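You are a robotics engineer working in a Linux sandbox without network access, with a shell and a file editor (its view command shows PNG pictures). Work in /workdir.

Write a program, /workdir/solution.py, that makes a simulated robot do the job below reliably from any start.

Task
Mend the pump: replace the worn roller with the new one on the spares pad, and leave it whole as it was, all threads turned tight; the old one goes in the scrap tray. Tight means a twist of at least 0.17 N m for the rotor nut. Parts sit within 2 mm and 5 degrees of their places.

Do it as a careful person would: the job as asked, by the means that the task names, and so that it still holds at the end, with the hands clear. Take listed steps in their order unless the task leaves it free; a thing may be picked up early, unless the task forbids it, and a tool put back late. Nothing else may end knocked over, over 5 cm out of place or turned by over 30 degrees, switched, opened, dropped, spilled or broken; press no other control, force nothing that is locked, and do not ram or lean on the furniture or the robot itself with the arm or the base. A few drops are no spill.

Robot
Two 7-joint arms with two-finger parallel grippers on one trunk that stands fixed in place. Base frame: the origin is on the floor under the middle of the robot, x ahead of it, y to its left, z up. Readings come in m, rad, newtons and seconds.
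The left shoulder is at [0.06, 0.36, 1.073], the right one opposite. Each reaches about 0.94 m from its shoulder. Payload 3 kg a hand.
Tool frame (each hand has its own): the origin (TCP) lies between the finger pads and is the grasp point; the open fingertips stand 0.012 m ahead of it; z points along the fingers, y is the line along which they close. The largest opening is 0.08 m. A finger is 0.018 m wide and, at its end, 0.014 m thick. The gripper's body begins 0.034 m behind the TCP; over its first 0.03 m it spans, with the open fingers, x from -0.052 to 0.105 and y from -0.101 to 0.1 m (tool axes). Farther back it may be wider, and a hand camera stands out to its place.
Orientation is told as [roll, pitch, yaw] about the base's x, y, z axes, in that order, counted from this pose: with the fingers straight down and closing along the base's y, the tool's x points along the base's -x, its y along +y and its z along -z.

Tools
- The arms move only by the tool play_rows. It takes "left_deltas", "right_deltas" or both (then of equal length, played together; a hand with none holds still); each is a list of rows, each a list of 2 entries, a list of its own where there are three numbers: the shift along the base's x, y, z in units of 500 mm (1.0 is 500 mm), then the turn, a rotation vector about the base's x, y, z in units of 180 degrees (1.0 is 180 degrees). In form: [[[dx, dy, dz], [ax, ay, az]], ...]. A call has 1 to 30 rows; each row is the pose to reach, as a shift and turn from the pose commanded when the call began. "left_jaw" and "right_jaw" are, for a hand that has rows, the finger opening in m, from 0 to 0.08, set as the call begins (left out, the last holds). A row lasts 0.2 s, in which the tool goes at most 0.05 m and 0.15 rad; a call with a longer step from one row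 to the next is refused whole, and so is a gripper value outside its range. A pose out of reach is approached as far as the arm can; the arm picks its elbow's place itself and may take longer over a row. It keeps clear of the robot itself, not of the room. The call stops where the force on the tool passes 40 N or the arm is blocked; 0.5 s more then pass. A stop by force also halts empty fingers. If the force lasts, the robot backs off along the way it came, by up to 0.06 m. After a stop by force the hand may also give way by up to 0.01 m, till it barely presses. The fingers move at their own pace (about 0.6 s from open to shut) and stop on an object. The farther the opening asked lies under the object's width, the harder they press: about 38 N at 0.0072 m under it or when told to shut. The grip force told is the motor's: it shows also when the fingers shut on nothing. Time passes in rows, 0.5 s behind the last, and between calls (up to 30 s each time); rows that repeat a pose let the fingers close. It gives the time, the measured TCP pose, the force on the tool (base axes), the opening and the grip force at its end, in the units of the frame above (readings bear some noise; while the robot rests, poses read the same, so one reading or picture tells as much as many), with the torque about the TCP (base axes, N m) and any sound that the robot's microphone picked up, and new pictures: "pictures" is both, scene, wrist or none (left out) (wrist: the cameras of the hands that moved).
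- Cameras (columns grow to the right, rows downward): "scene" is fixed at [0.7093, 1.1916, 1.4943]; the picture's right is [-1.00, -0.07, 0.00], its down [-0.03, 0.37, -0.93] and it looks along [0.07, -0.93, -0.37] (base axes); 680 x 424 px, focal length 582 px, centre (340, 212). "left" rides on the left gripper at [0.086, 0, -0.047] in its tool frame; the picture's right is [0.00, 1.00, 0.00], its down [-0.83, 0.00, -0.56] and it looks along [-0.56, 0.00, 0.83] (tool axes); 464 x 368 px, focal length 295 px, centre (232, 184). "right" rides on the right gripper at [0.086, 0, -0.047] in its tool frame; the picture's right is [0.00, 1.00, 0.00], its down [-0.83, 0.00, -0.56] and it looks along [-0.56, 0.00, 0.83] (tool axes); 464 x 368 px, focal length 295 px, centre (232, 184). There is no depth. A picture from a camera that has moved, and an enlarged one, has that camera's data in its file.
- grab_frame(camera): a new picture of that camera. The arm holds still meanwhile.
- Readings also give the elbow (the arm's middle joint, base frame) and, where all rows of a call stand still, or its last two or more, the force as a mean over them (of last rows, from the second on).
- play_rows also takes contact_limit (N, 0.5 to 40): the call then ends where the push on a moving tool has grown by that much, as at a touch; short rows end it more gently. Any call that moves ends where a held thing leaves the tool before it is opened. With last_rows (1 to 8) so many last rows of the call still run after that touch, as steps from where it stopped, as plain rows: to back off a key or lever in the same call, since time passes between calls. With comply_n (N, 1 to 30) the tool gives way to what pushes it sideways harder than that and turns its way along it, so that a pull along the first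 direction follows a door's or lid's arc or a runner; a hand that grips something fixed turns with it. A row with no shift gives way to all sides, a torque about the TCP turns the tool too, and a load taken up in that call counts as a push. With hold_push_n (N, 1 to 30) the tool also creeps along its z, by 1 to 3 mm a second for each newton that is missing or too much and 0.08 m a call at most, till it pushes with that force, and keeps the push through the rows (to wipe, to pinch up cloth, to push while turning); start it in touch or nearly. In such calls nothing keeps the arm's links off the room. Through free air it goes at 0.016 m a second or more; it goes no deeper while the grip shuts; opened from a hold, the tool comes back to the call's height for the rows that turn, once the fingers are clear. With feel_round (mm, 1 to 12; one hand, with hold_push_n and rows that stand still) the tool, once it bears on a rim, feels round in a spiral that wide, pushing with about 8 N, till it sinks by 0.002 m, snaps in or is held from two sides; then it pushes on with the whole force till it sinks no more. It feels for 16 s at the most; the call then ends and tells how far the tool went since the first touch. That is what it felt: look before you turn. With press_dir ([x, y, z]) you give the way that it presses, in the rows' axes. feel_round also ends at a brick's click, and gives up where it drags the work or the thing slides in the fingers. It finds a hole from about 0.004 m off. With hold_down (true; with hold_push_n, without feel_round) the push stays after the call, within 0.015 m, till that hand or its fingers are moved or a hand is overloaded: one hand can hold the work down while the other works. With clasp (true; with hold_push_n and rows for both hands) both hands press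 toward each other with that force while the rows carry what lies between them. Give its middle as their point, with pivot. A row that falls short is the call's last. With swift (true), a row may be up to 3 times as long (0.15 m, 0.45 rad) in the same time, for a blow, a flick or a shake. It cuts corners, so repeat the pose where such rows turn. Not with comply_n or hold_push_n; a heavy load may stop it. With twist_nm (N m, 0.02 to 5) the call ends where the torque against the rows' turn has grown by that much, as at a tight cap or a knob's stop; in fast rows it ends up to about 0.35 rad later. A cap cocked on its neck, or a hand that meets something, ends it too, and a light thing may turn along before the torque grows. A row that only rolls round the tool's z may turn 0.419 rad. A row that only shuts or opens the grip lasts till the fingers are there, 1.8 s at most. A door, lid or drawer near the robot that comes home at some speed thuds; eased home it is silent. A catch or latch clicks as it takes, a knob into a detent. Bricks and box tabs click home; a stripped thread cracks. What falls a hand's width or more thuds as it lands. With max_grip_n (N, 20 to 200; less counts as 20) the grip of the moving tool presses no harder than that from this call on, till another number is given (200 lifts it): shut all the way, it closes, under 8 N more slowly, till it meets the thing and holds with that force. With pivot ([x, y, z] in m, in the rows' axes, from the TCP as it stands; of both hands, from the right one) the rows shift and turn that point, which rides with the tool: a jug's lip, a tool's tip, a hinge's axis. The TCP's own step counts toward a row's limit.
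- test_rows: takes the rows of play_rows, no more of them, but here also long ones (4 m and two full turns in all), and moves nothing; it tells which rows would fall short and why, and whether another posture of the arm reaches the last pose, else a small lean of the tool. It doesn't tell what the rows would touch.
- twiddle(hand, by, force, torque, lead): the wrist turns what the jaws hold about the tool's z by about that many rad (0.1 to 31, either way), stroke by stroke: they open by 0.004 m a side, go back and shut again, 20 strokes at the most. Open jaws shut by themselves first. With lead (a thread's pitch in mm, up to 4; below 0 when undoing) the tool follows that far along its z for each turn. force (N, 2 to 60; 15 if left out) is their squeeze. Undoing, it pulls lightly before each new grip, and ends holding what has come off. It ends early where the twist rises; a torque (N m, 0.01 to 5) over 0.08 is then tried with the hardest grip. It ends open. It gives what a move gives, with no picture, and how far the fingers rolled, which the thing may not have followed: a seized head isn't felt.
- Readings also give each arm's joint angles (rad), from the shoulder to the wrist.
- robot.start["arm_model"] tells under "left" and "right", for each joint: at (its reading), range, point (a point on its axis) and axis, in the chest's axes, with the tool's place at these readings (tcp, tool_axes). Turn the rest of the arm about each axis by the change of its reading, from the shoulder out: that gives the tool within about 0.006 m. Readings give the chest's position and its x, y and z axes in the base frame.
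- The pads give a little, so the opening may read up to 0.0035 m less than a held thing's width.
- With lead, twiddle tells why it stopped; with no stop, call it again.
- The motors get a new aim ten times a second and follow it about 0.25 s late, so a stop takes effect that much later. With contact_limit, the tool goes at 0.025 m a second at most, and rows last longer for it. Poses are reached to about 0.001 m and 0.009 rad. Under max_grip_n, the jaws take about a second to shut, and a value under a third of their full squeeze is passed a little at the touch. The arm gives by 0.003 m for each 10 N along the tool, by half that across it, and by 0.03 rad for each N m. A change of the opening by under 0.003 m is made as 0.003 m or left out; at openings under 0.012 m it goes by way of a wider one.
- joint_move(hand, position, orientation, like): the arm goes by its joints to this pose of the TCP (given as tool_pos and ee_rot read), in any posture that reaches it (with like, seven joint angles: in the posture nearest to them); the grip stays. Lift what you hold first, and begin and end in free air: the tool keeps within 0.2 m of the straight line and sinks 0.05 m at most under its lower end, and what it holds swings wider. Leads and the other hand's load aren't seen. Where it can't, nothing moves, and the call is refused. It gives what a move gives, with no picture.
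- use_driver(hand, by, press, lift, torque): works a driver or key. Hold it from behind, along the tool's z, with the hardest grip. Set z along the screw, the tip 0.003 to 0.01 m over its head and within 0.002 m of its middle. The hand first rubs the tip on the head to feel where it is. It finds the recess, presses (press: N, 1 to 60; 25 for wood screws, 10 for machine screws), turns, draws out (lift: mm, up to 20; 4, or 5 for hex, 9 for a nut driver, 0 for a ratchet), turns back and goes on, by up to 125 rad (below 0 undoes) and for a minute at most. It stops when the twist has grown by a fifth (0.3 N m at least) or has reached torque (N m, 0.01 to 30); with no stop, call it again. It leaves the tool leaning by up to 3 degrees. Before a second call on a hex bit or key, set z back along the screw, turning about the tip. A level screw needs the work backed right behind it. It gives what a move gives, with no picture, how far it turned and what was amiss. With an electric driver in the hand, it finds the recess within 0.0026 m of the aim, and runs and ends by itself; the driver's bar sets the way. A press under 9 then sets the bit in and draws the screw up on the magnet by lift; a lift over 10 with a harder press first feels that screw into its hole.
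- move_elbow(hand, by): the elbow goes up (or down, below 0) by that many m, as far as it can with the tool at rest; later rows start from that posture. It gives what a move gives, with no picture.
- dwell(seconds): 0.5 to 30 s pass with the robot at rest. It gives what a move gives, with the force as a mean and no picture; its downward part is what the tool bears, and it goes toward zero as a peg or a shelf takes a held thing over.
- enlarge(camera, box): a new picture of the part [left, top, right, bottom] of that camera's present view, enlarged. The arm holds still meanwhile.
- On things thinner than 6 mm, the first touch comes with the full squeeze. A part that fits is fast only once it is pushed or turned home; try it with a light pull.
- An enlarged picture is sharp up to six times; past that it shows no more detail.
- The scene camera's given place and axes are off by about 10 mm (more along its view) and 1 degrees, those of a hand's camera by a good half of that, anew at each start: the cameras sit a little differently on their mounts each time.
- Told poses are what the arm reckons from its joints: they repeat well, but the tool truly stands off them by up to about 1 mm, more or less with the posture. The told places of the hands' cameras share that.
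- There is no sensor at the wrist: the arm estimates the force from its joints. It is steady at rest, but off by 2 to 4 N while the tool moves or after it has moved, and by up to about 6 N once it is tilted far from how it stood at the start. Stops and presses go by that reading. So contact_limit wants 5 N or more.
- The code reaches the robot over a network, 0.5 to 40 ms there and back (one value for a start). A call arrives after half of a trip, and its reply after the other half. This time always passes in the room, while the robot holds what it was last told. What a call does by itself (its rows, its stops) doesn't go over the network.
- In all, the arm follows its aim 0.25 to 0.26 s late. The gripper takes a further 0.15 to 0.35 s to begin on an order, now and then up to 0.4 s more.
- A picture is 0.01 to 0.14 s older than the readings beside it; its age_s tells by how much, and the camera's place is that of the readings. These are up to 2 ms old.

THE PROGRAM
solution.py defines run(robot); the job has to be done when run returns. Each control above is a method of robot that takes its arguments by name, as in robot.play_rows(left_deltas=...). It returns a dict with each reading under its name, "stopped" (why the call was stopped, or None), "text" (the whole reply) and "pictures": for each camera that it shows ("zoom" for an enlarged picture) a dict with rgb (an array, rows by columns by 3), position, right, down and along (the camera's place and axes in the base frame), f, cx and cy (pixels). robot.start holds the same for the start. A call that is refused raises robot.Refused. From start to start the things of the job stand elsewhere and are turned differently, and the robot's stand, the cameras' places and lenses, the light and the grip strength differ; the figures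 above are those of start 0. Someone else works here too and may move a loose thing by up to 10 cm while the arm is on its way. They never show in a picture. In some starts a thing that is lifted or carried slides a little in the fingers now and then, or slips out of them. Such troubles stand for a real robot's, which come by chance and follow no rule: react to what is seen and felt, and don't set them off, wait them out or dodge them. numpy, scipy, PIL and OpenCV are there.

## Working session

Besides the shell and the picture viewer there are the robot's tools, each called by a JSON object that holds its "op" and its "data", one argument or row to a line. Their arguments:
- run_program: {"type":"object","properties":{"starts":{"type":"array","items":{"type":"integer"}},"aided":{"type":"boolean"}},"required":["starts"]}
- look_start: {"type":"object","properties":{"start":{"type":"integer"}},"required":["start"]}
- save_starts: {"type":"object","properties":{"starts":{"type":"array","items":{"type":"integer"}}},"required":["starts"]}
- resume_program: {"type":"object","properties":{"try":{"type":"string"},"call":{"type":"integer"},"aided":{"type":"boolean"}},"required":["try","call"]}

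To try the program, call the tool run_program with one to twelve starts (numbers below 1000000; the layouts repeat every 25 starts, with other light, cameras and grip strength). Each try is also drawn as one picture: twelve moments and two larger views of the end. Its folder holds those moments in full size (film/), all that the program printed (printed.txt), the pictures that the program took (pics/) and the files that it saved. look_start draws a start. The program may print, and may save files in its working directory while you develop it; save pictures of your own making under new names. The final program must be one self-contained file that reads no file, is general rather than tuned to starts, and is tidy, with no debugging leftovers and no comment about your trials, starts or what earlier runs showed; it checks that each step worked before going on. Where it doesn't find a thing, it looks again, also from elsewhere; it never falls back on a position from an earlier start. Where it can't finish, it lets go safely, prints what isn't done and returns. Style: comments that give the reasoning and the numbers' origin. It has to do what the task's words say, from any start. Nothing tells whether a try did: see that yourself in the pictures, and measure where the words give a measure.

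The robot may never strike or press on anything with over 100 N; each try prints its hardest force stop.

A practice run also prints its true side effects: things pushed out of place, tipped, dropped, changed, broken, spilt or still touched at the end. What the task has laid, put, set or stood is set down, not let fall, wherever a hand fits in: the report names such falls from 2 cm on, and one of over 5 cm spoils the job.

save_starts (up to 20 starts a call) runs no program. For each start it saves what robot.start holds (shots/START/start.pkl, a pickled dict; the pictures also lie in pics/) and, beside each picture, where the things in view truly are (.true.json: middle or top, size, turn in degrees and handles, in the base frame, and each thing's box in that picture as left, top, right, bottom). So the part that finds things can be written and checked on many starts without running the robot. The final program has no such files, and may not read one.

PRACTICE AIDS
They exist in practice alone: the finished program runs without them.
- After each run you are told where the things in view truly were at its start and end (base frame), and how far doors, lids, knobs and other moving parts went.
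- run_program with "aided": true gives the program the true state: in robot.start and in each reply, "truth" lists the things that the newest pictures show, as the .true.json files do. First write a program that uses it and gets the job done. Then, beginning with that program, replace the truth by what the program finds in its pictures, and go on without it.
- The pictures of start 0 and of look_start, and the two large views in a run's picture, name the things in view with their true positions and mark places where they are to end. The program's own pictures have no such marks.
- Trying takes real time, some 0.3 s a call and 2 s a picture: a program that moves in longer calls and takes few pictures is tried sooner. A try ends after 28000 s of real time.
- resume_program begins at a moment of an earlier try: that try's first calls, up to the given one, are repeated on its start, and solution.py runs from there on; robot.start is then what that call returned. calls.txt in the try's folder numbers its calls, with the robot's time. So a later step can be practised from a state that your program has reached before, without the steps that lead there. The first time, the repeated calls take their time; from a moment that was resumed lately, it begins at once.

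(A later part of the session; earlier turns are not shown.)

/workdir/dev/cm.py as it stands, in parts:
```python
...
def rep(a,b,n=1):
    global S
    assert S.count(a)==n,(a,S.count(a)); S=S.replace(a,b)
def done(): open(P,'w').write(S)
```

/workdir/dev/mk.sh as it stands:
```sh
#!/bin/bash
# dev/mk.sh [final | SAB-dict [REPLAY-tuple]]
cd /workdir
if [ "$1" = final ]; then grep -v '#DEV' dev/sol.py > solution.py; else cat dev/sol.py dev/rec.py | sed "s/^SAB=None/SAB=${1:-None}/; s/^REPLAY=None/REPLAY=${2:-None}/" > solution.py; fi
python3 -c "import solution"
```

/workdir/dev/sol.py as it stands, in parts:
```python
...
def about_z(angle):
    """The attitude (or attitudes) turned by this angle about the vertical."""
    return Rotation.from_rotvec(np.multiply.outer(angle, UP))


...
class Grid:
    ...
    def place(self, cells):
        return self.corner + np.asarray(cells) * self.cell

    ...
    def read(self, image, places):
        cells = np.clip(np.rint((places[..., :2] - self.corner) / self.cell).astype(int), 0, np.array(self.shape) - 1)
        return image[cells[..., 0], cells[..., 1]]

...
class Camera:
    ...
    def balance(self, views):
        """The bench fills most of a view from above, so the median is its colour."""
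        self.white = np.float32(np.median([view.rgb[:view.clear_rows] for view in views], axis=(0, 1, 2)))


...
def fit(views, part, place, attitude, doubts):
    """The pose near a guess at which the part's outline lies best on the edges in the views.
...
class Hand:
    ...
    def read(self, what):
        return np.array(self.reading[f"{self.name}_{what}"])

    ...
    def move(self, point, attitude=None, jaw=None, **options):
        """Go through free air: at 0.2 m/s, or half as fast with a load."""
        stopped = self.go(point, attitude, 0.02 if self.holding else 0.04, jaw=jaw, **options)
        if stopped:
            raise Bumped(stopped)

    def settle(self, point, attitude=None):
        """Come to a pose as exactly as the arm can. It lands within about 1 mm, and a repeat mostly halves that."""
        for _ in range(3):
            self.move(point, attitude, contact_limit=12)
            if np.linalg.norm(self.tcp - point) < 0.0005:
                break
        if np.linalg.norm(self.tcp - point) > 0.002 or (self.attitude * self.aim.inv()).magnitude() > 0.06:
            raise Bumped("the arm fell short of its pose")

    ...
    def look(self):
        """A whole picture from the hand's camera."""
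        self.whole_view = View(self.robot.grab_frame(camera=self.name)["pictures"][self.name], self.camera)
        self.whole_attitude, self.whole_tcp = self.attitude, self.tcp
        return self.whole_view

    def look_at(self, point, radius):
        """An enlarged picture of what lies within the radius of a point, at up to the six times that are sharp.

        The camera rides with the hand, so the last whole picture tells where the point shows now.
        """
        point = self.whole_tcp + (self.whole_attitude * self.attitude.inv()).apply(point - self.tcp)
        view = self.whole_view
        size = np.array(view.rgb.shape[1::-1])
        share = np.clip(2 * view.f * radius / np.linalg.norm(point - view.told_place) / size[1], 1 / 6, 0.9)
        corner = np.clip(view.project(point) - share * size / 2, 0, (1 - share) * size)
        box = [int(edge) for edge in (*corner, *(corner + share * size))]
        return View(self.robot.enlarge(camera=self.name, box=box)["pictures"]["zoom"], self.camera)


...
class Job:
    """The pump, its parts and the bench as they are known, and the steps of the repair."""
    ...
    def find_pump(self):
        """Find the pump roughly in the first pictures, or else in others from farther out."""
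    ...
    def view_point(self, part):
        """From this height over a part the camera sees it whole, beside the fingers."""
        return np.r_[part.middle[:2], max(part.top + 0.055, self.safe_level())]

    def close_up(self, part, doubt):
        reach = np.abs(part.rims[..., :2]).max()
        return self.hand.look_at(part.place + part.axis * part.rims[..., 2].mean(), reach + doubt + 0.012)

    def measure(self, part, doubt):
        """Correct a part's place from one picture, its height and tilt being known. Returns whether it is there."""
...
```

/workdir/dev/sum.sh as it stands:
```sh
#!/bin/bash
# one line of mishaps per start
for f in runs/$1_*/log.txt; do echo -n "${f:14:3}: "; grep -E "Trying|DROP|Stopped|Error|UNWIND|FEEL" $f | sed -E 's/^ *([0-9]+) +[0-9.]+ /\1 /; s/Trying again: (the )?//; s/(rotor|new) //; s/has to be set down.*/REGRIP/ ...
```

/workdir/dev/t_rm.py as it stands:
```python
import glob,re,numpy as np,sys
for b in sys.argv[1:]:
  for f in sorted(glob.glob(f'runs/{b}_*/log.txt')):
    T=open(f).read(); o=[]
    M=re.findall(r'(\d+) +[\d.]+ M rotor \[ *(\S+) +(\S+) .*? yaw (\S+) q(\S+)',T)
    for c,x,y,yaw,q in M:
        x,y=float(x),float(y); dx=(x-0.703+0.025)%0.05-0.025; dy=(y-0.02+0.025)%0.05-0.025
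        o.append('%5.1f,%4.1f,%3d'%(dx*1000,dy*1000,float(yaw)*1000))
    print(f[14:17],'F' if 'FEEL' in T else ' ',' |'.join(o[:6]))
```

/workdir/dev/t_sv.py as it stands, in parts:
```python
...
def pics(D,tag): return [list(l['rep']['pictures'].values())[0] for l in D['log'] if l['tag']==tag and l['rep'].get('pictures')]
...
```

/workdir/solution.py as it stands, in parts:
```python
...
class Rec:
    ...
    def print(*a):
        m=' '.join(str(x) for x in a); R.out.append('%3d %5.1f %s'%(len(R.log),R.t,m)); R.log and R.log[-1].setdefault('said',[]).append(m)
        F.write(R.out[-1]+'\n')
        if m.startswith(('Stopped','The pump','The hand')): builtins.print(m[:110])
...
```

```bash
cd /workdir; grep -v '#DEV' dev/sol.py > solution.py; cat >> solution.py <<'E'


def run(robot):
    J=Job(robot); h=J.hands[0]; J.hand=h; J.find_pump(); h.camera.balance([h.look()]); g=J.guard; out=[]
    P=J.view_point(g); h.move(P+(0,0,0.05),about_z(0)); h.move(P); J.measure(g,0.02); J.measure(g,0.01); P=J.view_point(g); p0=g.place.copy()
    for d in [(0,0.2,0),(-0.028,0,0),(-0.15,0.2,0.15),(0,0,0.03),(0.02,0,0),(0,-0.1,0)]:
        h.move(P+d,about_z(0)); h.move(P,about_z(0)); t0=h.reading['t']; tcp=h.tcp; pics=[]
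        for w in (0,0,0.5,1.5):
            if w: robot.dwell(seconds=w)
            pics.append(J.close_up(g,0.004))
        o=[]
        for v in pics:
            f=fit([v],g,p0,about_z(0),(0.004,0.004,0,0,0,0)); o.append('%s%s'%(np.round((f.place-p0)[:2]*1000,1),np.round((v.told_place-pics[0].told_place)*1000,1)))
        print(np.round(np.array(d)*1000).astype(int),*o)
E
```

```text
(no output)
```

{"op": "run_program", "data": {
  "starts": [285],
  "aided": true
}}

```text
start 285: the program ran to its end; ended at 39 s after 53 calls; force stops 0; side effects: none; picture: runs/052_start285/film.png
truly, at the start (base frame, m): roller middle [0.717, 0.044, 0.947], turned -90.0 degrees; roller middle [0.717, -0.004, 0.947], turned -90.0 degrees; roller middle [0.606, 0.219, 0.886], turned -72.0 degrees; rotor plate middle [0.696, 0.02, 0.969], turned -90.0 degrees; rotor nut middle [0.703, 0.02, 0.984], turned -90.0 degrees; pump guard middle [0.703, 0.02, 0.972], turned -90.0 degrees; worn roller middle [0.675, 0.02, 0.947], turned -90.0 degrees; scrap top [0.668, -0.18, 0.874], turned -90.0 degrees; scrap tray middle [0.668, -0.18, 0.882], turned -90.0 degrees; spares pad middle [0.649, 0.196, 0.871], turned -97.0 degrees
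truly, at the end (base frame, m): roller middle [0.717, 0.044, 0.947], turned -90.0 degrees; roller middle [0.717, -0.004, 0.947], turned -90.0 degrees; roller middle [0.606, 0.219, 0.886], turned -72.0 degrees; rotor plate middle [0.696, 0.02, 0.969], turned -90.0 degrees; rotor nut middle [0.703, 0.02, 0.984], turned -90.0 degrees; pump guard middle [0.703, 0.02, 0.972], turned -90.0 degrees; worn roller middle [0.675, 0.02, 0.947], turned -90.0 degrees; scrap top [0.668, -0.18, 0.874], turned -90.0 degrees; peristaltic pump middle [0.695, 0.02, 0.93], turned -90.0 degrees; spares pad middle [0.649, 0.196, 0.871], turned -97.0 degrees; leaflet middle [0.94, 0.118, 1.003], turned -89.0 degrees; scrap tray middle [0.668, -0.18, 0.882], turned -90.0 degrees
[  0 200   0] [0.6 1. ][0. 0. 0.] [0.1 0.9][ 0.   0.  -0.1] [-0.3  0.1][ 0.   0.4 -0.5] [-0.3  0.2][ 0.   0.4 -0.5]
[-28   0   0] [-1.1  0.5][0. 0. 0.] [-1.1  0.5][0. 0. 0.] [-0.3  0.2][-0.1  0.   0.3] [-0.1  0.2][-0.1  0.1  0.3]
[-150  200  150] [-0.1 -0. ][0. 0. 0.] [-0.2 -0.2][-0.1 -0.1  0.1] [-0.3  0.1][ 0.   0.1 -1. ] [-0.2  0.1][ 0.   0.1 -0.9]
[ 0  0 30] [-1.  -0.4][0. 0. 0.] [-1. -0.][ 0.   0.  -0.1] [-0.3 -0.2][-0.2  0.   0.1] [-0.4  0.2][-0.2  0.   0. ]
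[20  0  0] [-0.1  1.4][0. 0. 0.] [-0.1  1.5][0.  0.1 0. ] [-0.3  0.1][-0.1 -0.2  0.3] [-0.3  0.2][-0.1 -0.1  0.3]
[   0 -100    0] [-1.  -0.6][0. 0. 0.] [-1.1 -0.6][0.  0.1 0.1] [-0.   0.1][0.8 1.1 0.1] [-0.  0.][0.8 1.1 0.1]
```

```bash
cd /workdir; cp dev/sol.py dev/sol_c3.py; cat > /tmp/e.py <<'E'
exec(open('/workdir/dev/cm.py').read())
rep('''    def settle(self, point, attitude=None):
        """Come to a pose as exactly as the arm can. It lands within about 1 mm, and a repeat mostly halves that."""
        for _ in range(3):
            self.move(point, attitude, contact_limit=12)
''','''    def steady(self):
        """Let the arm come to rest. When a call ends it still sways by about 1 mm, which dies away in half a second."""
        self.reading = self.robot.dwell(seconds=0.5)

    def settle(self, point, attitude=None):
        """Come to a pose as exactly as the arm can. It lands within about 1 mm, and a repeat mostly halves that."""
        for _ in range(3):
            self.move(point, attitude, contact_limit=12)
            self.steady()
            print(f"S {np.round((self.tcp - point) * 1000, 1)}")  #DEV
''')
rep('''        """A whole picture from the hand's camera."""
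''','''        """A whole picture from the hand's camera."""
        self.steady()
''')
rep('''        point = self.whole_tcp + (self.whole_attitude''','''        self.steady()
        point = self.whole_tcp + (self.whole_attitude''')
done()
E
python3 /tmp/e.py; dev/mk.sh
```

```text
(no output)
```

{"op": "run_program", "data": {
  "starts": [285,287,270,271],
  "aided": true
}}

```text
start 285: the program ran to its end; ended at 942 s after 618 calls; force stops 0; side effects: none; picture: runs/053_start285/film.png
truly, at the start (base frame, m): roller middle [0.717, 0.044, 0.947], turned -90.0 degrees; roller middle [0.717, -0.004, 0.947], turned -90.0 degrees; roller middle [0.606, 0.219, 0.886], turned -72.0 degrees; rotor plate middle [0.696, 0.02, 0.969], turned -90.0 degrees; rotor nut middle [0.703, 0.02, 0.984], turned -90.0 degrees; pump guard middle [0.703, 0.02, 0.972], turned -90.0 degrees; worn roller middle [0.675, 0.02, 0.947], turned -90.0 degrees; scrap top [0.668, -0.18, 0.874], turned -90.0 degrees; scrap tray middle [0.668, -0.18, 0.882], turned -90.0 degrees; spares pad middle [0.649, 0.196, 0.871], turned -97.0 degrees
truly, at the end (base frame, m): roller middle [0.717, -0.004, 0.947], turned -90.0 degrees; roller middle [0.675, 0.02, 0.947], turned -72.0 degrees; rotor plate middle [0.696, 0.02, 0.969], turned -90.0 degrees; rotor nut middle [0.703, 0.02, 0.984], turned 150.0 degrees; pump guard middle [0.703, 0.02, 0.972], turned -90.0 degrees; worn roller middle [0.67, -0.179, 0.888], turned -64.0 degrees; scrap top [0.668, -0.18, 0.874], turned -90.0 degrees
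truly, parts that move: left lab cupboard door turns from 0 (shut) to 108 (open) degrees: 0 at the start, 0 to 0 on the way, 0 at the end; right lab cupboard door turns from 0 (shut) to 108 (open) degrees: 0 at the start, 0 to 0 on the way, 0 at the end
The pump is mended.

start 287: the program ran to its end; ended at 735 s after 478 calls; force stops 0; side effects: none; picture: runs/053_start287/film.png
truly, at the start (base frame, m): roller middle [0.717, -0.056, 0.947], turned -90.0 degrees; roller middle [0.717, -0.104, 0.947], turned -90.0 degrees; roller middle [0.722, 0.083, 0.884], turned -35.0 degrees; rotor plate middle [0.696, -0.08, 0.969], turned -90.0 degrees; rotor nut middle [0.703, -0.08, 0.984], turned -90.0 degrees; pump guard middle [0.703, -0.08, 0.972], turned -90.0 degrees; worn roller middle [0.675, -0.08, 0.947], turned -90.0 degrees; scrap top [0.668, -0.28, 0.874], turned -90.0 degrees; scrap tray middle [0.668, -0.28, 0.882], turned -90.0 degrees; peristaltic pump middle [0.695, -0.08, 0.93], turned -90.0 degrees; spares pad middle [0.658, 0.1, 0.871], turned -90.0 degrees
truly, at the end (base frame, m): roller middle [0.717, -0.056, 0.947], turned -90.0 degrees; roller middle [0.717, -0.105, 0.947], turned -90.0 degrees; roller middle [0.675, -0.08, 0.947], turned -76.0 degrees; rotor plate middle [0.696, -0.08, 0.969], turned -91.0 degrees; rotor nut middle [0.703, -0.08, 0.984], turned 149.0 degrees; pump guard middle [0.703, -0.08, 0.972], turned -90.0 degrees; worn roller middle [0.67, -0.28, 0.888], turned -89.0 degrees; scrap top [0.669, -0.28, 0.874], turned -90.0 degrees; scrap tray middle [0.669, -0.28, 0.882], turned -90.0 degrees
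truly, parts that move: left lab cupboard door turns from 0 (shut) to 108 (open) degrees: 0 at the start, 0 to 0 on the way, 0 at the end; right lab cupboard door turns from 0 (shut) to 108 (open) degrees: 0 at the start, 0 to 0 on the way, 0 at the end
The pump is mended.

start 270: the program ran to its end; ended at 796 s after 516 calls; force stops 0; side effects: none; picture: runs/053_start270/film.png
truly, at the start (base frame, m): roller middle [0.717, 0.094, 0.947], turned -90.0 degrees; roller middle [0.717, 0.046, 0.947], turned -90.0 degrees; roller middle [0.734, 0.206, 0.884], turned -14.0 degrees; rotor plate middle [0.696, 0.07, 0.969], turned -90.0 degrees; rotor nut middle [0.703, 0.07, 0.984], turned -90.0 degrees; pump guard middle [0.703, 0.07, 0.972], turned -90.0 degrees; worn roller middle [0.675, 0.07, 0.947], turned -90.0 degrees; scrap top [0.668, -0.13, 0.874], turned -90.0 degrees; scrap tray middle [0.668, -0.13, 0.882], turned -90.0 degrees
truly, at the end (base frame, m): roller middle [0.717, 0.094, 0.947], turned -90.0 degrees; roller middle [0.675, 0.07, 0.947], turned 76.0 degrees; rotor plate middle [0.695, 0.07, 0.969], turned -90.0 degrees; rotor nut middle [0.703, 0.07, 0.984], turned 160.0 degrees; pump guard middle [0.703, 0.07, 0.972], turned -90.0 degrees; worn roller middle [0.671, -0.131, 0.888], turned -91.0 degrees; scrap top [0.668, -0.13, 0.874], turned -90.0 degrees
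truly, parts that move: left lab cupboard door turns from 0 (shut) to 108 (open) degrees: 0 at the start, 0 to 0 on the way, 0 at the end; right lab cupboard door turns from 0 (shut) to 108 (open) degrees: 0 at the start, 0 to 0 on the way, 0 at the end
The pump is mended.

start 271: the program ran to its end; ended at 721 s after 456 calls; force stops 0; side effects: none; picture: runs/053_start271/film.png
truly, at the start (base frame, m): roller middle [0.717, 0.094, 0.947], turned -90.0 degrees; roller middle [0.717, 0.046, 0.947], turned -90.0 degrees; roller middle [0.698, 0.314, 0.884], turned -107.0 degrees; rotor plate middle [0.696, 0.07, 0.969], turned -90.0 degrees; rotor nut middle [0.703, 0.07, 0.984], turned -90.0 degrees; pump guard middle [0.703, 0.07, 0.972], turned -90.0 degrees; worn roller middle [0.675, 0.07, 0.947], turned -90.0 degrees; scrap top [0.668, -0.13, 0.874], turned -90.0 degrees; spares pad middle [0.658, 0.25, 0.871], turned -90.0 degrees; peristaltic pump middle [0.695, 0.07, 0.93], turned -90.0 degrees
truly, at the end (base frame, m): roller middle [0.717, 0.094, 0.947], turned -90.0 degrees; roller middle [0.717, 0.046, 0.947], turned -90.0 degrees; roller middle [0.675, 0.07, 0.947], turned 164.0 degrees; rotor plate middle [0.696, 0.07, 0.969], turned -90.0 degrees; rotor nut middle [0.703, 0.07, 0.984], turned 158.0 degrees; pump guard middle [0.703, 0.07, 0.972], turned -90.0 degrees; worn roller middle [0.671, -0.132, 0.888], turned -90.0 degrees; scrap top [0.668, -0.13, 0.874], turned -90.0 degrees
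truly, parts that move: left lab cupboard door turns from 0 (shut) to 108 (open) degrees: 0 at the start, 0 to 0 on the way, 0 at the end; right lab cupboard door turns from 0 (shut) to 108 (open) degrees: 0 at the start, 0 to 0 on the way, 0 at the end
The pump is mended.
```

```bash
cd /workdir; dev/sum.sh 053; python3 dev/t_rm.py 053; grep -E " (S|L|true|H) " runs/053_start285/log.txt | grep -v tilt | awk '{$2=""; print}' | tr '\n' ';' | cut -c1-2500
```

```text
270: 247 roller MOVED;282 roller REGRIP;
271: 255 FEEL stopped in row 8 (left hand): it sank and;
285: 81 guard SLIP;298 FEEL stopped in row 8 (left hand): it sank and;334 plate SLIP;548 guard SLIP;
287: 
270     0.5, 0.2,  3 |  0.4, 0.4, -4 |  0.3, 0.2,  4 |  0.3, 0.3,  0 |  0.3, 0.4,  7 |  0.6, 0.2,  6
271 F   0.6,-0.4,  6 |  0.5,-0.5,  9 |  0.4,-0.7,  7 |  0.3,-0.3,  7
285 F   1.3,-0.2,  4 |  0.8, 0.3, -9 |  0.4,-0.3, 13 |  0.6, 0.0,  5 |  0.7,-0.2, -3 |  0.7, 0.0,  8
287    -0.3,-0.9,-12 | -0.2,-1.0,-10 | -0.2,-1.0,-11 | -0.3,-0.7,-12
73  true [ 0.28 -0.14 -0. ];78  S [ 0.3 0. -0.3];103  S [-1. 0.3 -0.2];105  S [ 0.4 -0.4 0.4];107  S [ 0.2 -0.2 -0.6];124  S [0.1 0.2 0.1];130  S [ 0.7 -0.3 -0.3];132  S [-0.6 -0. 0.3];134  S [-0.6 -0.1 0.2];140  S [0.4 0.1 0.4];142  S [0.4 0.1 0.4];144  S [-0.8 -0.4 -0.9];150  S [-0.3 -0.1 0.6];152  S [ 0.6 0.7 -0.1];154  S [-0. -0.2 -0.2];160  S [-0.2 -0.4 -0.2];162  S [0.1 0.7 0.1];164  S [ 0.3 -1.2 0. ];170  S [-0.1 -0. 0.2];176  S [0.1 0.7 0.3];178  S [0.1 0.6 0.4];180  S [ 0.5 -0.6 -0.7];186  S [-0.1 -0. 0.1];206  S [ 0.2 -0.2 0.5];208  S [ 0.2 -0.2 0.5];210  S [-0.3 0.3 -0.6];233  true [ 0.22 -0.28 0. ];242  S [ 0.5 -0.1 0.1];244  S [-0.6 -0.2 -0. ];246  S [ 0.2 0.4 -0. ];284  S [-0.1 0.4 -0.4];286  S [0.4 0.3 0.2];288  S [-0.4 -0.5 -0.1];295  S [ 0.5 -0.2 -0.1];297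  L new roller 32.8 31.9;326  S [ 0. -0.2 -0.4];333  H -5.9 [-0.5 0.1 -1.6] q0.53;357  S [-0.6 -0.4 0.3];359  S [-0.2 0.5 -0.6];361  S [ 1. -0.1 0.5];384  S [ 0.6 0.3 -0.7];386  S [0.5 0.4 0.3];388  S [-0.1 -0.5 0.2];395  H -0.1 [-0.2 0.5 1.4] q0.54;397  S [ 0.5 -0.1 -0.5];399  S [-0.8 -0.4 0.1];401  S [ 0.8 0.5 -0.1];403  L rotor plate 14.2 3.2;405  L rotor plate -0.9 -1.0;428  S [ 0. -0.1 -0.1];437  S [0.1 0.1 0.4];439  L rotor nut 3.2 3.2;447  S [ 0.2 -0.1 -0.4];453  S [ 0.1 0.2 -0.1];459  S [0. 0.2 0. ];465  S [-0.4 -0.3 -0.6];467  S [ 0.2 0.2 -0.5];469  S [0.1 0.1 0.5];475  S [0.4 0.3 0. ];477  S [0.3 0. 0.1];483  S [-0.4 -0.7 -0. ];485  S [ 0.1 0. -0. ];491  S [-1. -0.3 0.1];493  S [0.8 0.1 0.2];495  S [-0.8 0. -0.1];504  S [-0.3 -0.1 -0.3];513  S [-0.1 -0.1 0.2];541  S [0.4 0.3 0. ];543  S [0.4 0.3 0. ];545  S [-0.3 -0.6 0.1];571  S [0.4 0.2 0.2];573  S [-0.3 0. 0. ];596  S [0.1 0. 0.3];603  S [ 0. -0.6 -0.1];605  S [ 0.1 -0.5 0.4];607  S [-0.6 0.1 -0.1];609  L guard 1.3 1.1;
```

```bash
cd /workdir; for r in 053_start271 053_start285 049_start271 049_start270 051_start287; do echo == $r; grep -B14 -A4 FEEL runs/$r/log.txt | grep -E " (M|S|L|FEEL|true \[ ?-?0.[0-9]+ |P) " | sed 's/stopped in.*measured one//' | awk '{$2=""; print}' | cut -c1-100; done
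```

```text
== 053_start271
225  M rotor [0.7035 0.0695 0.9333] d[-0.1 -0.1] yaw 0.009 q0.89
231  P new roller [0.698 0.314 0.897] [90. 0. 0.] cost 0.31 0.41
235  M new roller [0.6984 0.3129 0.8703] d[-0.1 -0.7] yaw 0.000 q0.85
237  S [-0.5 -0.4 -0.2]
239  S [ 0.7 0. -0.1]
241  S [0. 0.2 0. ]
248  S [0.2 0.4 0.4]
250  S [ 0.2 0.2 -0.8]
252  S [0.4 0.2 0.4]
254  L new roller 33.3 32.9
255  FEEL [-0.00140863 0.0010796 0.0005 ]
266  M rotor [0.7034 0.0693 0.9333] d[-0.1 -0.1] yaw 0.007 q0.91
268  M new roller [0.6752 0.0696 0.9333] d[-0.2 0.5] yaw 0.007 q0.63
271  M rotor [0.7033 0.0697 0.9333] d[-0.1 0.4] yaw 0.007 q0.91
== 053_start285
246  S [ 0.2 0.4 -0. ]
250  P worn roller [ 0.671 -0.179 0.901] [0. 0. 0.] cost 0.00 0.00
272  M rotor [0.7034 0.0197 0.9332] d[-0.6 -0.3] yaw 0.013 q0.89
278  P new roller [0.604 0.22 0.899] [ 0. -14. -1.] cost 0.28 0.28
282  M new roller [0.609 0.2191 0.873 ] d[-1.1 -0.2] yaw 0.000 q0.82
284  S [-0.1 0.4 -0.4]
286  S [0.4 0.3 0.2]
288  S [-0.4 -0.5 -0.1]
295  S [ 0.5 -0.2 -0.1]
297  L new roller 32.8 31.9
298  FEEL [-0.00104366 0.00074634 -0.0004 ]
309  M rotor [0.7036 0.02 0.9332] d[0.1 0.3] yaw 0.005 q0.93
311  M new roller [0.6752 0.0202 0.9332] d[-0.4 0.4] yaw 0.005 q0.63
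314  M rotor [0.7037 0.0198 0.9332] d[ 0.1 -0.2] yaw -0.003 q0.91
== 049_start271
129  P rotor nut [0.75 0.198 0.884] [-90. 0. 0.] [0.75 0.198 0.889] [-90. 0. 0.] cost 0.17 0.17
136  M rotor plate [0.7032 0.0693 0.9614] d[-0.3 0.1] yaw 0.001 q0.80
139  M rotor plate [0.7032 0.0697 0.9614] d[0.1 0.4] yaw 0.005 q0.72
146  P rotor plate [0.818 0.274 0.889] [0. 0. 0.] [0.818 0.274 0.894] [180. 0. 0.] cost 0.23 0.23
157  M rotor [0.7032 0.0689 0.9334] d[ 0. -0.4] yaw 0.005 q0.94
162  M worn roller [0.6748 0.0691 0.9334] d[-0.4 0.4] yaw 0.005 q0.79
167  P worn roller [ 0.671 -0.132 0.901] [0. 0. 0.] cost 0.00 0.00
182  M rotor [0.7036 0.0695 0.9334] d[0.4 0.5] yaw 0.001 q0.87
186  P new roller [0.698 0.313 0.897] [90. 0. 0.] cost 0.31 0.41
189  M new roller [0.6987 0.313 0.8704] d[ 0.6 -0.5] yaw 0.000 q0.88
199  L new roller 32.5 32.0
200  FEEL [-0.00147844 0.00087325 -0.0003 ]
210  M rotor [0.7032 0.0691 0.9334] d[-0.4 -0.4] yaw 0.004 q0.89
211  M new roller [0.6753 0.0694 0.9334] d[0.1 0.4] yaw 0.004 q0.66
213  M rotor [0.7033 0.0691 0.9334] d[0.1 0. ] yaw 0.007 q0.89
== 049_start270
124  P rotor nut [0.778 0.266 0.884] [0. 0. 0.] [0.778 0.266 0.889] [180. 0. 0.] cost 0.21 0.21
131  M rotor plate [0.7035 0.07 0.9613] d[-0.5 -0.4] yaw 0.002 q0.80
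134  M rotor plate [0.7036 0.0699 0.9613] d[ 0. -0.] yaw 0.002 q0.74
139  P rotor plate [0.652 0.249 0.892] [0. 0. 0.] [0.652 0.249 0.897] [180. 0. 0.] cost 0.23 0.23
150  M rotor [0.7037 0.0699 0.9333] d[ 0.2 -0.1] yaw 0.007 q0.91
155  M worn roller [0.6757 0.0702 0.9333] d[-0.1 0.6] yaw 0.007 q0.83
162  P worn roller [ 0.671 -0.131 0.901] [0. 0. 0.] cost 0.00 0.00
177  M rotor [0.7039 0.0701 0.9333] d[0.2 0.2] yaw 0.003 q0.89
181  P new roller [0.735 0.206 0.897] [-80. 0. 0.] cost 0.31 0.31
184  M new roller [0.7348 0.2069 0.8703] d[-0.3 0.6] yaw 0.000 q0.85
197  L new roller 33.3 33.3
198  FEEL [-0.00147634 -0.00013025 -0.0003 ]
208  M rotor [0.7036 0.0699 0.9333] d[-0.3 -0.2] yaw 0.004 q0.91
209  M new roller [0.6752 0.0701 0.9333] d[-0.3 0.3] yaw 0.004 q0.71
211  M rotor [0.7034 0.07 0.9333] d[-0.1 0.1] yaw 0.005 q0.92
== 051_start287
148  P rotor nut [0.649 0.034 0.887] [-60. -5. 0.] [0.65 0.034 0.889] [-60. 0. 0.] cost 0.15 0.15
155  M rotor plate [ 0.7038 -0.0808 0.9608] d[-0.6 1.2] yaw 0.002 q0.81
158  M rotor plate [ 0.7029 -0.082 0.9608] d[-0.9 -1.1] yaw -0.003 q0.75
164  P rotor plate [ 0.801 -0.21 0.889] [-10. 0. 0.] [ 0.801 -0.21 0.894] [-10. 0. 0.] cost 0.17 0.1
175  M rotor [ 0.703 -0.0809 0.9328] d[-0.8 -0.1] yaw 0.001 q0.96
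180  M worn roller [ 0.675 -0.0814 0.9328] d[ 0.1 -0.4] yaw 0.001 q0.80
187  P worn roller [ 0.669 -0.281 0.901] [0. 0. 0.] cost 0.00 0.00
202  M rotor [ 0.7045 -0.0812 0.9328] d[ 1.5 -0.3] yaw 0.004 q0.94
206  P new roller [0.722 0.081 0.897] [40. 0. 0.] cost 0.29 0.29
209  M new roller [0.7216 0.0815 0.8698] d[0. 0.3] yaw 0.000 q0.85
222  L new roller 33.0 33.0
223  FEEL [-0.00278027 0.00101585 -0.0009 ]
233  M rotor [ 0.7031 -0.0816 0.9328] d[-1.3 -0.4] yaw 0.005 q0.94
234  M new roller [ 0.6753 -0.0815 0.9328] d[0.1 0.2] yaw 0.005 q0.63
236  M rotor [ 0.7031 -0.0819 0.9328] d[-0.1 -0.3] yaw 0.008 q0.89
```

```bash
cd /workdir; cat > dev/t_bias.py <<'E'
import glob,re,numpy as np,sys,collections
R=collections.defaultdict(list)
for b in sys.argv[1:]:
  for f in sorted(glob.glob(f'runs/{b}_*/log.txt')):
    T=open(f).read()
    for m in re.finditer(r' P ([a-z ]+) \[[^\]]*\] \[ *(\S+) +(\S+) +(\S+?) *\] cost[^\n]*\n[^\n]* M \1 \[ *(\S+) +(\S+) +(\S+?) *\] d\[ *(\S+) +(\S+?) *\]',T):
        if abs(float(m[3]))>1: continue
        a=np.radians(float(m[2])); dx,dy=float(m[8]),float(m[9])
        R[m[1]].append((dx*np.cos(a)+dy*np.sin(a),-dx*np.sin(a)+dy*np.cos(a)))
    for m in re.finditer(r' M worn roller \[[^\]]*\] d\[ *(\S+) +(\S+?) *\]',T): R['worn@pump'].append((float(m[1]),float(m[2])))
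    for m in re.finditer(r' H \S+ \[ *(\S+) +(\S+) +(\S+?) *\]',T): R['plate in hand'].append([float(m[k]) for k in (1,2,3)])
    for m in re.finditer(r'\d true \[ *(\S+) +(\S+) +(\S+?) *\]\n',T): R['true-up'].append([float(m[k]) for k in (1,2)])
for k,v in R.items(): print(k,len(v),np.median(v,0).round(2),np.std(v,0).round(2))
E
python3 dev/t_bias.py 049 051; echo; python3 dev/t_bias.py 053
```

```text
new roller 23 [-0.36  0.  ] [0.36 0.34]
rotor plate 25 [-0.4  0. ] [0.48 0.29]
rotor nut 31 [-0.1  -0.01] [0.56 0.51]
guard 28 [-0.2  -0.05] [0.49 0.32]
worn@pump 24 [0. 0.] [0.37 0.44]
plate in hand 25 [-0.6  0.1  0.3] [0.67 0.45 0.67]
true-up 29 [0.09 0.04] [0.2  0.21]

new roller 4 [-0.58  0.11] [4.02 0.05]
rotor plate 6 [-0.52  0.2 ] [0.32 0.04]
rotor nut 4 [-0.12  0.03] [0.25 0.11]
guard 7 [0. 0.] [0.21 0.13]
worn@pump 4 [-0.25 -0.15] [0.18 0.4 ]
plate in hand 5 [-0.5  0.1  0.2] [0.23 0.41 0.98]
true-up 5 [ 0.22 -0.11] [0.14 0.21]
```

```bash
cd /workdir; dev/mk.sh "dict(p=0.12,parts=['nut','new'],seed=7)"
```

```text
(no output)
```

{"op": "run_program", "data": {
  "starts": [200,201,202,203,204,205,206,216],
  "aided": true
}}

```text
start 200: the program ran to its end; ended at 1176 s after 706 calls; force stops 0; side effects: none; picture: runs/054_start200/film.png
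truly, at the start (base frame, m): roller middle [0.817, 0.144, 0.947], turned -90.0 degrees; roller middle [0.817, 0.096, 0.947], turned -90.0 degrees; roller middle [0.851, 0.29, 0.884], turned 70.0 degrees; rotor plate middle [0.796, 0.12, 0.969], turned -90.0 degrees; rotor nut middle [0.803, 0.12, 0.984], turned -90.0 degrees; pump guard middle [0.803, 0.12, 0.972], turned -90.0 degrees; worn roller middle [0.775, 0.12, 0.947], turned -90.0 degrees; scrap top [0.768, -0.08, 0.874], turned -90.0 degrees; spares pad middle [0.758, 0.3, 0.871], turned -90.0 degrees; scrap tray middle [0.768, -0.08, 0.882], turned -90.0 degrees
truly, at the end (base frame, m): roller middle [0.816, 0.144, 0.947], turned -90.0 degrees; roller middle [0.816, 0.096, 0.947], turned -90.0 degrees; roller middle [0.774, 0.12, 0.947], turned -70.0 degrees; rotor plate middle [0.795, 0.12, 0.969], turned -90.0 degrees; rotor nut middle [0.803, 0.12, 0.984], turned -175.0 degrees; pump guard middle [0.803, 0.12, 0.972], turned -89.0 degrees; worn roller middle [0.773, -0.079, 0.888], turned -113.0 degrees; scrap top [0.768, -0.08, 0.874], turned -90.0 degrees
truly, parts that move: left lab cupboard door turns from 0 (shut) to 108 (open) degrees: 0 at the start, 0 to 0 on the way, 0 at the end; right lab cupboard door turns from 0 (shut) to 108 (open) degrees: 0 at the start, 0 to 0 on the way, 0 at the end
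The pump is mended.

start 201: the program ran to its end; ended at 852 s after 526 calls; force stops 0; side effects: none; picture: runs/054_start201/film.png
truly, at the start (base frame, m): roller middle [0.717, -0.006, 0.947], turned -90.0 degrees; roller middle [0.717, -0.054, 0.947], turned -90.0 degrees; roller middle [0.753, 0.168, 0.884], turned -36.0 degrees; rotor plate middle [0.696, -0.03, 0.969], turned -90.0 degrees; rotor nut middle [0.703, -0.03, 0.984], turned -90.0 degrees; pump guard middle [0.703, -0.03, 0.972], turned -90.0 degrees; worn roller middle [0.675, -0.03, 0.947], turned -90.0 degrees; scrap top [0.668, -0.23, 0.874], turned -90.0 degrees; spares pad middle [0.658, 0.15, 0.871], turned -90.0 degrees; scrap tray middle [0.668, -0.23, 0.882], turned -90.0 degrees
truly, at the end (base frame, m): roller middle [0.717, -0.006, 0.947], turned -90.0 degrees; roller middle [0.717, -0.054, 0.947], turned -90.0 degrees; roller middle [0.675, -0.03, 0.947], turned -167.0 degrees; rotor plate middle [0.696, -0.03, 0.969], turned -90.0 degrees; rotor nut middle [0.689, 0.037, 0.933], turned 10.0 degrees; pump guard middle [0.76, -0.397, 0.922], turned -90.0 degrees; worn roller middle [0.671, -0.23, 0.888], turned -101.0 degrees; scrap top [0.669, -0.23, 0.874], turned -90.0 degrees
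truly, parts that move: left lab cupboard door turns from 0 (shut) to 108 (open) degrees: 0 at the start, 0 to 0 on the way, 0 at the end; right lab cupboard door turns from 0 (shut) to 108 (open) degrees: 0 at the start, 0 to 0 on the way, 0 at the end
Stopped: the rotor nut is not to be found. Not done: refit and tighten the rotor nut; refit the guard.

start 202: the program ran to its end; ended at 938 s after 593 calls; force stops 0; side effects: none; picture: runs/054_start202/film.png
truly, at the start (base frame, m): roller middle [0.817, 0.144, 0.947], turned -90.0 degrees; roller middle [0.817, 0.096, 0.947], turned -90.0 degrees; roller middle [0.744, 0.235, 0.884], turned -115.0 degrees; rotor plate middle [0.796, 0.12, 0.969], turned -90.0 degrees; rotor nut middle [0.803, 0.12, 0.984], turned -90.0 degrees; pump guard middle [0.803, 0.12, 0.972], turned -90.0 degrees; worn roller middle [0.775, 0.12, 0.947], turned -90.0 degrees; scrap top [0.768, -0.08, 0.874], turned -90.0 degrees
truly, at the end (base frame, m): roller middle [0.817, 0.096, 0.947], turned -90.0 degrees; roller middle [0.775, 0.12, 0.947], turned -44.0 degrees; rotor plate middle [0.796, 0.12, 0.969], turned -90.0 degrees; rotor nut middle [0.803, 0.12, 0.984], turned 168.0 degrees; pump guard middle [0.803, 0.12, 0.972], turned -90.0 degrees; worn roller middle [0.773, -0.078, 0.888], turned -90.0 degrees; scrap top [0.768, -0.079, 0.874], turned -90.0 degrees
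truly, parts that move: left lab cupboard door turns from 0 (shut) to 108 (open) degrees: 0 at the start, 0 to 0 on the way, 0 at the end; right lab cupboard door turns from 0 (shut) to 108 (open) degrees: 0 at the start, 0 to 0 on the way, 0 at the end
The pump is mended.

start 203: the program ran to its end; ended at 1321 s after 701 calls; force stops 0; side effects: none; picture: runs/054_start203/film.png
truly, at the start (base frame, m): roller middle [0.717, 0.144, 0.947], turned -90.0 degrees; roller middle [0.717, 0.096, 0.947], turned -90.0 degrees; roller middle [0.786, 0.242, 0.884], turned 120.0 degrees; rotor plate middle [0.696, 0.12, 0.969], turned -90.0 degrees; rotor nut middle [0.703, 0.12, 0.984], turned -90.0 degrees; pump guard middle [0.703, 0.12, 0.972], turned -90.0 degrees; worn roller middle [0.675, 0.12, 0.947], turned -90.0 degrees; scrap top [0.668, -0.08, 0.874], turned -90.0 degrees; spares pad middle [0.658, 0.3, 0.871], turned -90.0 degrees; scrap tray middle [0.668, -0.08, 0.882], turned -90.0 degrees
truly, at the end (base frame, m): roller middle [0.728, 0.139, 0.947], turned -89.0 degrees; roller middle [0.687, 0.114, 0.947], turned 168.0 degrees; rotor plate middle [0.709, 0.114, 0.97], turned -88.0 degrees; rotor nut middle [0.909, 0.171, 0.877], turned -130.0 degrees; pump guard middle [0.648, 0.493, 0.922], turned -91.0 degrees; worn roller middle [0.67, -0.081, 0.888], turned -90.0 degrees; scrap top [0.668, -0.08, 0.874], turned -90.0 degrees; spares pad middle [0.658, 0.3, 0.871], turned -90.0 degrees
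truly, parts that move: left lab cupboard door turns from 0 (shut) to 108 (open) degrees: 0 at the start, 0 to 0 on the way, 0 at the end; right lab cupboard door turns from 0 (shut) to 108 (open) degrees: 0 at the start, 0 to 0 on the way, 0 at the end
Stopped: the fingers met something at the rotor nut. Not done: refit and tighten the rotor nut; refit the guar

start 204: the program ran to its end; ended at 1184 s after 708 calls; force stops 0; side effects: none; picture: runs/054_start204/film.png
truly, at the start (base frame, m): roller middle [0.767, -0.006, 0.947], turned -90.0 degrees; roller middle [0.767, -0.054, 0.947], turned -90.0 degrees; roller middle [0.747, -0.146, 0.884], turned 105.0 degrees; rotor plate middle [0.746, -0.03, 0.969], turned -90.0 degrees; rotor nut middle [0.753, -0.03, 0.984], turned -90.0 degrees; pump guard middle [0.753, -0.03, 0.972], turned -90.0 degrees; worn roller middle [0.725, -0.03, 0.947], turned -90.0 degrees; scrap top [0.718, -0.23, 0.874], turned -90.0 degrees; scrap tray middle [0.718, -0.23, 0.882], turned -90.0 degrees; spares pad middle [0.708, 0.15, 0.871], turned -90.0 degrees
truly, at the end (base frame, m): roller middle [0.767, -0.006, 0.947], turned -90.0 degrees; roller middle [0.725, -0.03, 0.947], turned -57.0 degrees; rotor plate middle [0.746, -0.03, 0.969], turned -90.0 degrees; rotor nut middle [0.753, -0.03, 0.984], turned 152.0 degrees; pump guard middle [0.753, -0.03, 0.972], turned -90.0 degrees; worn roller middle [0.721, -0.229, 0.888], turned -98.0 degrees; scrap top [0.719, -0.23, 0.874], turned -90.0 degrees
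truly, parts that move: left lab cupboard door turns from 0 (shut) to 108 (open) degrees: 0 at the start, 0 to 0 on the way, 0 at the end; right lab cupboard door turns from 0 (shut) to 108 (open) degrees: 0 at the start, 0 to 0 on the way, 0 at the end
The pump is mended.

start 205: the program ran to its end; ended at 1147 s after 706 calls; force stops 0; side effects: none; picture: runs/054_start205/film.png
truly, at the start (base frame, m): roller middle [0.767, 0.144, 0.947], turned -90.0 degrees; roller middle [0.767, 0.096, 0.947], turned -90.0 degrees; roller middle [0.673, 0.226, 0.884], turned 121.0 degrees; rotor plate middle [0.746, 0.12, 0.969], turned -90.0 degrees; rotor nut middle [0.753, 0.12, 0.984], turned -90.0 degrees; pump guard middle [0.753, 0.12, 0.972], turned -90.0 degrees; worn roller middle [0.725, 0.12, 0.947], turned -90.0 degrees; scrap top [0.718, -0.08, 0.874], turned -90.0 degrees; spares pad middle [0.708, 0.3, 0.871], turned -90.0 degrees; scrap tray middle [0.718, -0.08, 0.882], turned -90.0 degrees
truly, at the end (base frame, m): roller middle [0.766, 0.096, 0.947], turned -90.0 degrees; roller middle [0.724, 0.12, 0.947], turned -14.0 degrees; rotor plate middle [0.745, 0.12, 0.969], turned -90.0 degrees; rotor nut middle [0.753, 0.12, 0.984], turned 74.0 degrees; pump guard middle [0.753, 0.12, 0.972], turned -90.0 degrees; worn roller middle [0.72, -0.079, 0.888], turned 170.0 degrees; scrap top [0.719, -0.08, 0.874], turned -90.0 degrees
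truly, parts that move: left lab cupboard door turns from 0 (shut) to 108 (open) degrees: 0 at the start, 0 to 0 on the way, 0 at the end; right lab cupboard door turns from 0 (shut) to 108 (open) degrees: 0 at the start, 0 to 0 on the way, 0 at the end
The pump is mended.

start 206: the program ran to its end; ended at 1018 s after 629 calls; force stops 0; side effects: none; picture: runs/054_start206/film.png
truly, at the start (base frame, m): roller middle [0.767, 0.144, 0.947], turned -90.0 degrees; roller middle [0.767, 0.096, 0.947], turned -90.0 degrees; roller middle [0.665, 0.224, 0.884], turned 156.0 degrees; rotor plate middle [0.746, 0.12, 0.969], turned -90.0 degrees; rotor nut middle [0.753, 0.12, 0.984], turned -90.0 degrees; pump guard middle [0.753, 0.12, 0.972], turned -90.0 degrees; worn roller middle [0.725, 0.12, 0.947], turned -90.0 degrees; scrap top [0.718, -0.08, 0.874], turned -90.0 degrees; scrap tray middle [0.718, -0.08, 0.882], turned -90.0 degrees; spares pad middle [0.708, 0.3, 0.871], turned -90.0 degrees
truly, at the end (base frame, m): roller middle [0.767, 0.096, 0.947], turned -90.0 degrees; roller middle [0.725, 0.12, 0.947], turned -157.0 degrees; rotor plate middle [0.746, 0.12, 0.969], turned -91.0 degrees; rotor nut middle [0.753, 0.12, 0.984], turned 0.0 degrees; pump guard middle [0.753, 0.12, 0.972], turned -91.0 degrees; worn roller middle [0.722, -0.079, 0.888], turned -90.0 degrees; scrap top [0.718, -0.08, 0.874], turned -90.0 degrees
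truly, parts that move: left lab cupboard door turns from 0 (shut) to 108 (open) degrees: 0 at the start, 0 to 0 on the way, 0 at the end; right lab cupboard door turns from 0 (shut) to 108 (open) degrees: 0 at the start, 0 to 0 on the way, 0 at the end
The pump is mended.

start 216: the program ran to its end; ended at 1052 s after 669 calls; force stops 0; side effects: none; picture: runs/054_start216/film.png
truly, at the start (base frame, m): roller middle [0.717, 0.044, 0.947], turned -90.0 degrees; roller middle [0.717, -0.004, 0.947], turned -90.0 degrees; roller middle [0.825, 0.15, 0.884], turned 96.0 degrees; rotor plate middle [0.696, 0.02, 0.969], turned -90.0 degrees; rotor nut middle [0.703, 0.02, 0.984], turned -90.0 degrees; pump guard middle [0.703, 0.02, 0.972], turned -90.0 degrees; worn roller middle [0.675, 0.02, 0.947], turned -90.0 degrees; scrap top [0.668, -0.18, 0.874], turned -90.0 degrees; scrap tray middle [0.668, -0.18, 0.882], turned -90.0 degrees
truly, at the end (base frame, m): roller middle [0.717, 0.044, 0.947], turned -90.0 degrees; roller middle [0.675, 0.02, 0.947], turned 44.0 degrees; rotor plate middle [0.696, 0.02, 0.969], turned -90.0 degrees; rotor nut middle [0.703, 0.02, 0.984], turned 155.0 degrees; pump guard middle [0.703, 0.02, 0.972], turned -90.0 degrees; worn roller middle [0.67, -0.181, 0.888], turned -90.0 degrees; scrap top [0.668, -0.18, 0.874], turned -90.0 degrees
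truly, parts that move: left lab cupboard door turns from 0 (shut) to 108 (open) degrees: 0 at the start, 0 to 0 on the way, 0 at the end; right lab cupboard door turns from 0 (shut) to 108 (open) degrees: 0 at the start, 0 to 0 on the way, 0 at the end
The pump is mended.
```

```bash
cd /workdir; dev/sum.sh 054
```

```text
200: 163 nut SLIP;189 nut SLIP;305 roller SLIP;336 roller SLIP;377 UNWIND [-1.728  1.241  2.309  2.079 -0.864  1.;397 roller MOVED;513 nut SLIP;
201: 257 roller SLIP;429 nut SLIP;522 Stopped: the nut is not to be found. Not done:;
202: 264 roller SLIP;393 nut SLIP;
203: 243 roller SLIP;332 roller REGRIP;442 nut SLIP;470 fingers met something at the nut;487 fingers missed the nut;496 stopped in row 3 (left hand): the arm was bloc;507 stopped in row 3 (left hand): the arm was bloc;520 stopped in row 1 (left hand): the arm was bloc;533 stopped in row 1 (left hand): the arm was bloc;546 stopped in row 1 (left hand): the arm was bloc;556 stopped in row 3 (left hand): the arm was bloc;566 stopped in row 3 (left hand): the arm was bloc;576 stopped in row 3 (left hand): the arm was bloc;594 fingers met something at the nut;606 stopped in row 1 (left hand): the arm was bloc;619 stopped in row 1 (left hand): the arm was bloc;632 stopped in row 1 (left hand): the arm was bloc;647 fingers met something at the nut;656 stopped in row 3 (left hand): the arm was bloc;669 stopped in row 1 (left hand): the arm was bloc;682 stopped in row 1 (left hand): the arm was bloc;697 fingers met something at the nut;697 Stopped: the fingers met something at the nut.;
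204: 258 roller SLIP;472 nut MOVED;515 nut REGRIP;516 nut SLIP;
205: 220 worn roller SLIP;292 roller MOVED;311 roller SLIP;498 nut SLIP;547 nut REGRIP;
206: 265 roller SLIP;402 nut SLIP;455 nut REGRIP;
216: 264 roller SLIP;390 FEEL stopped in row 8 (left hand): it sank and;467 nut SLIP;
```

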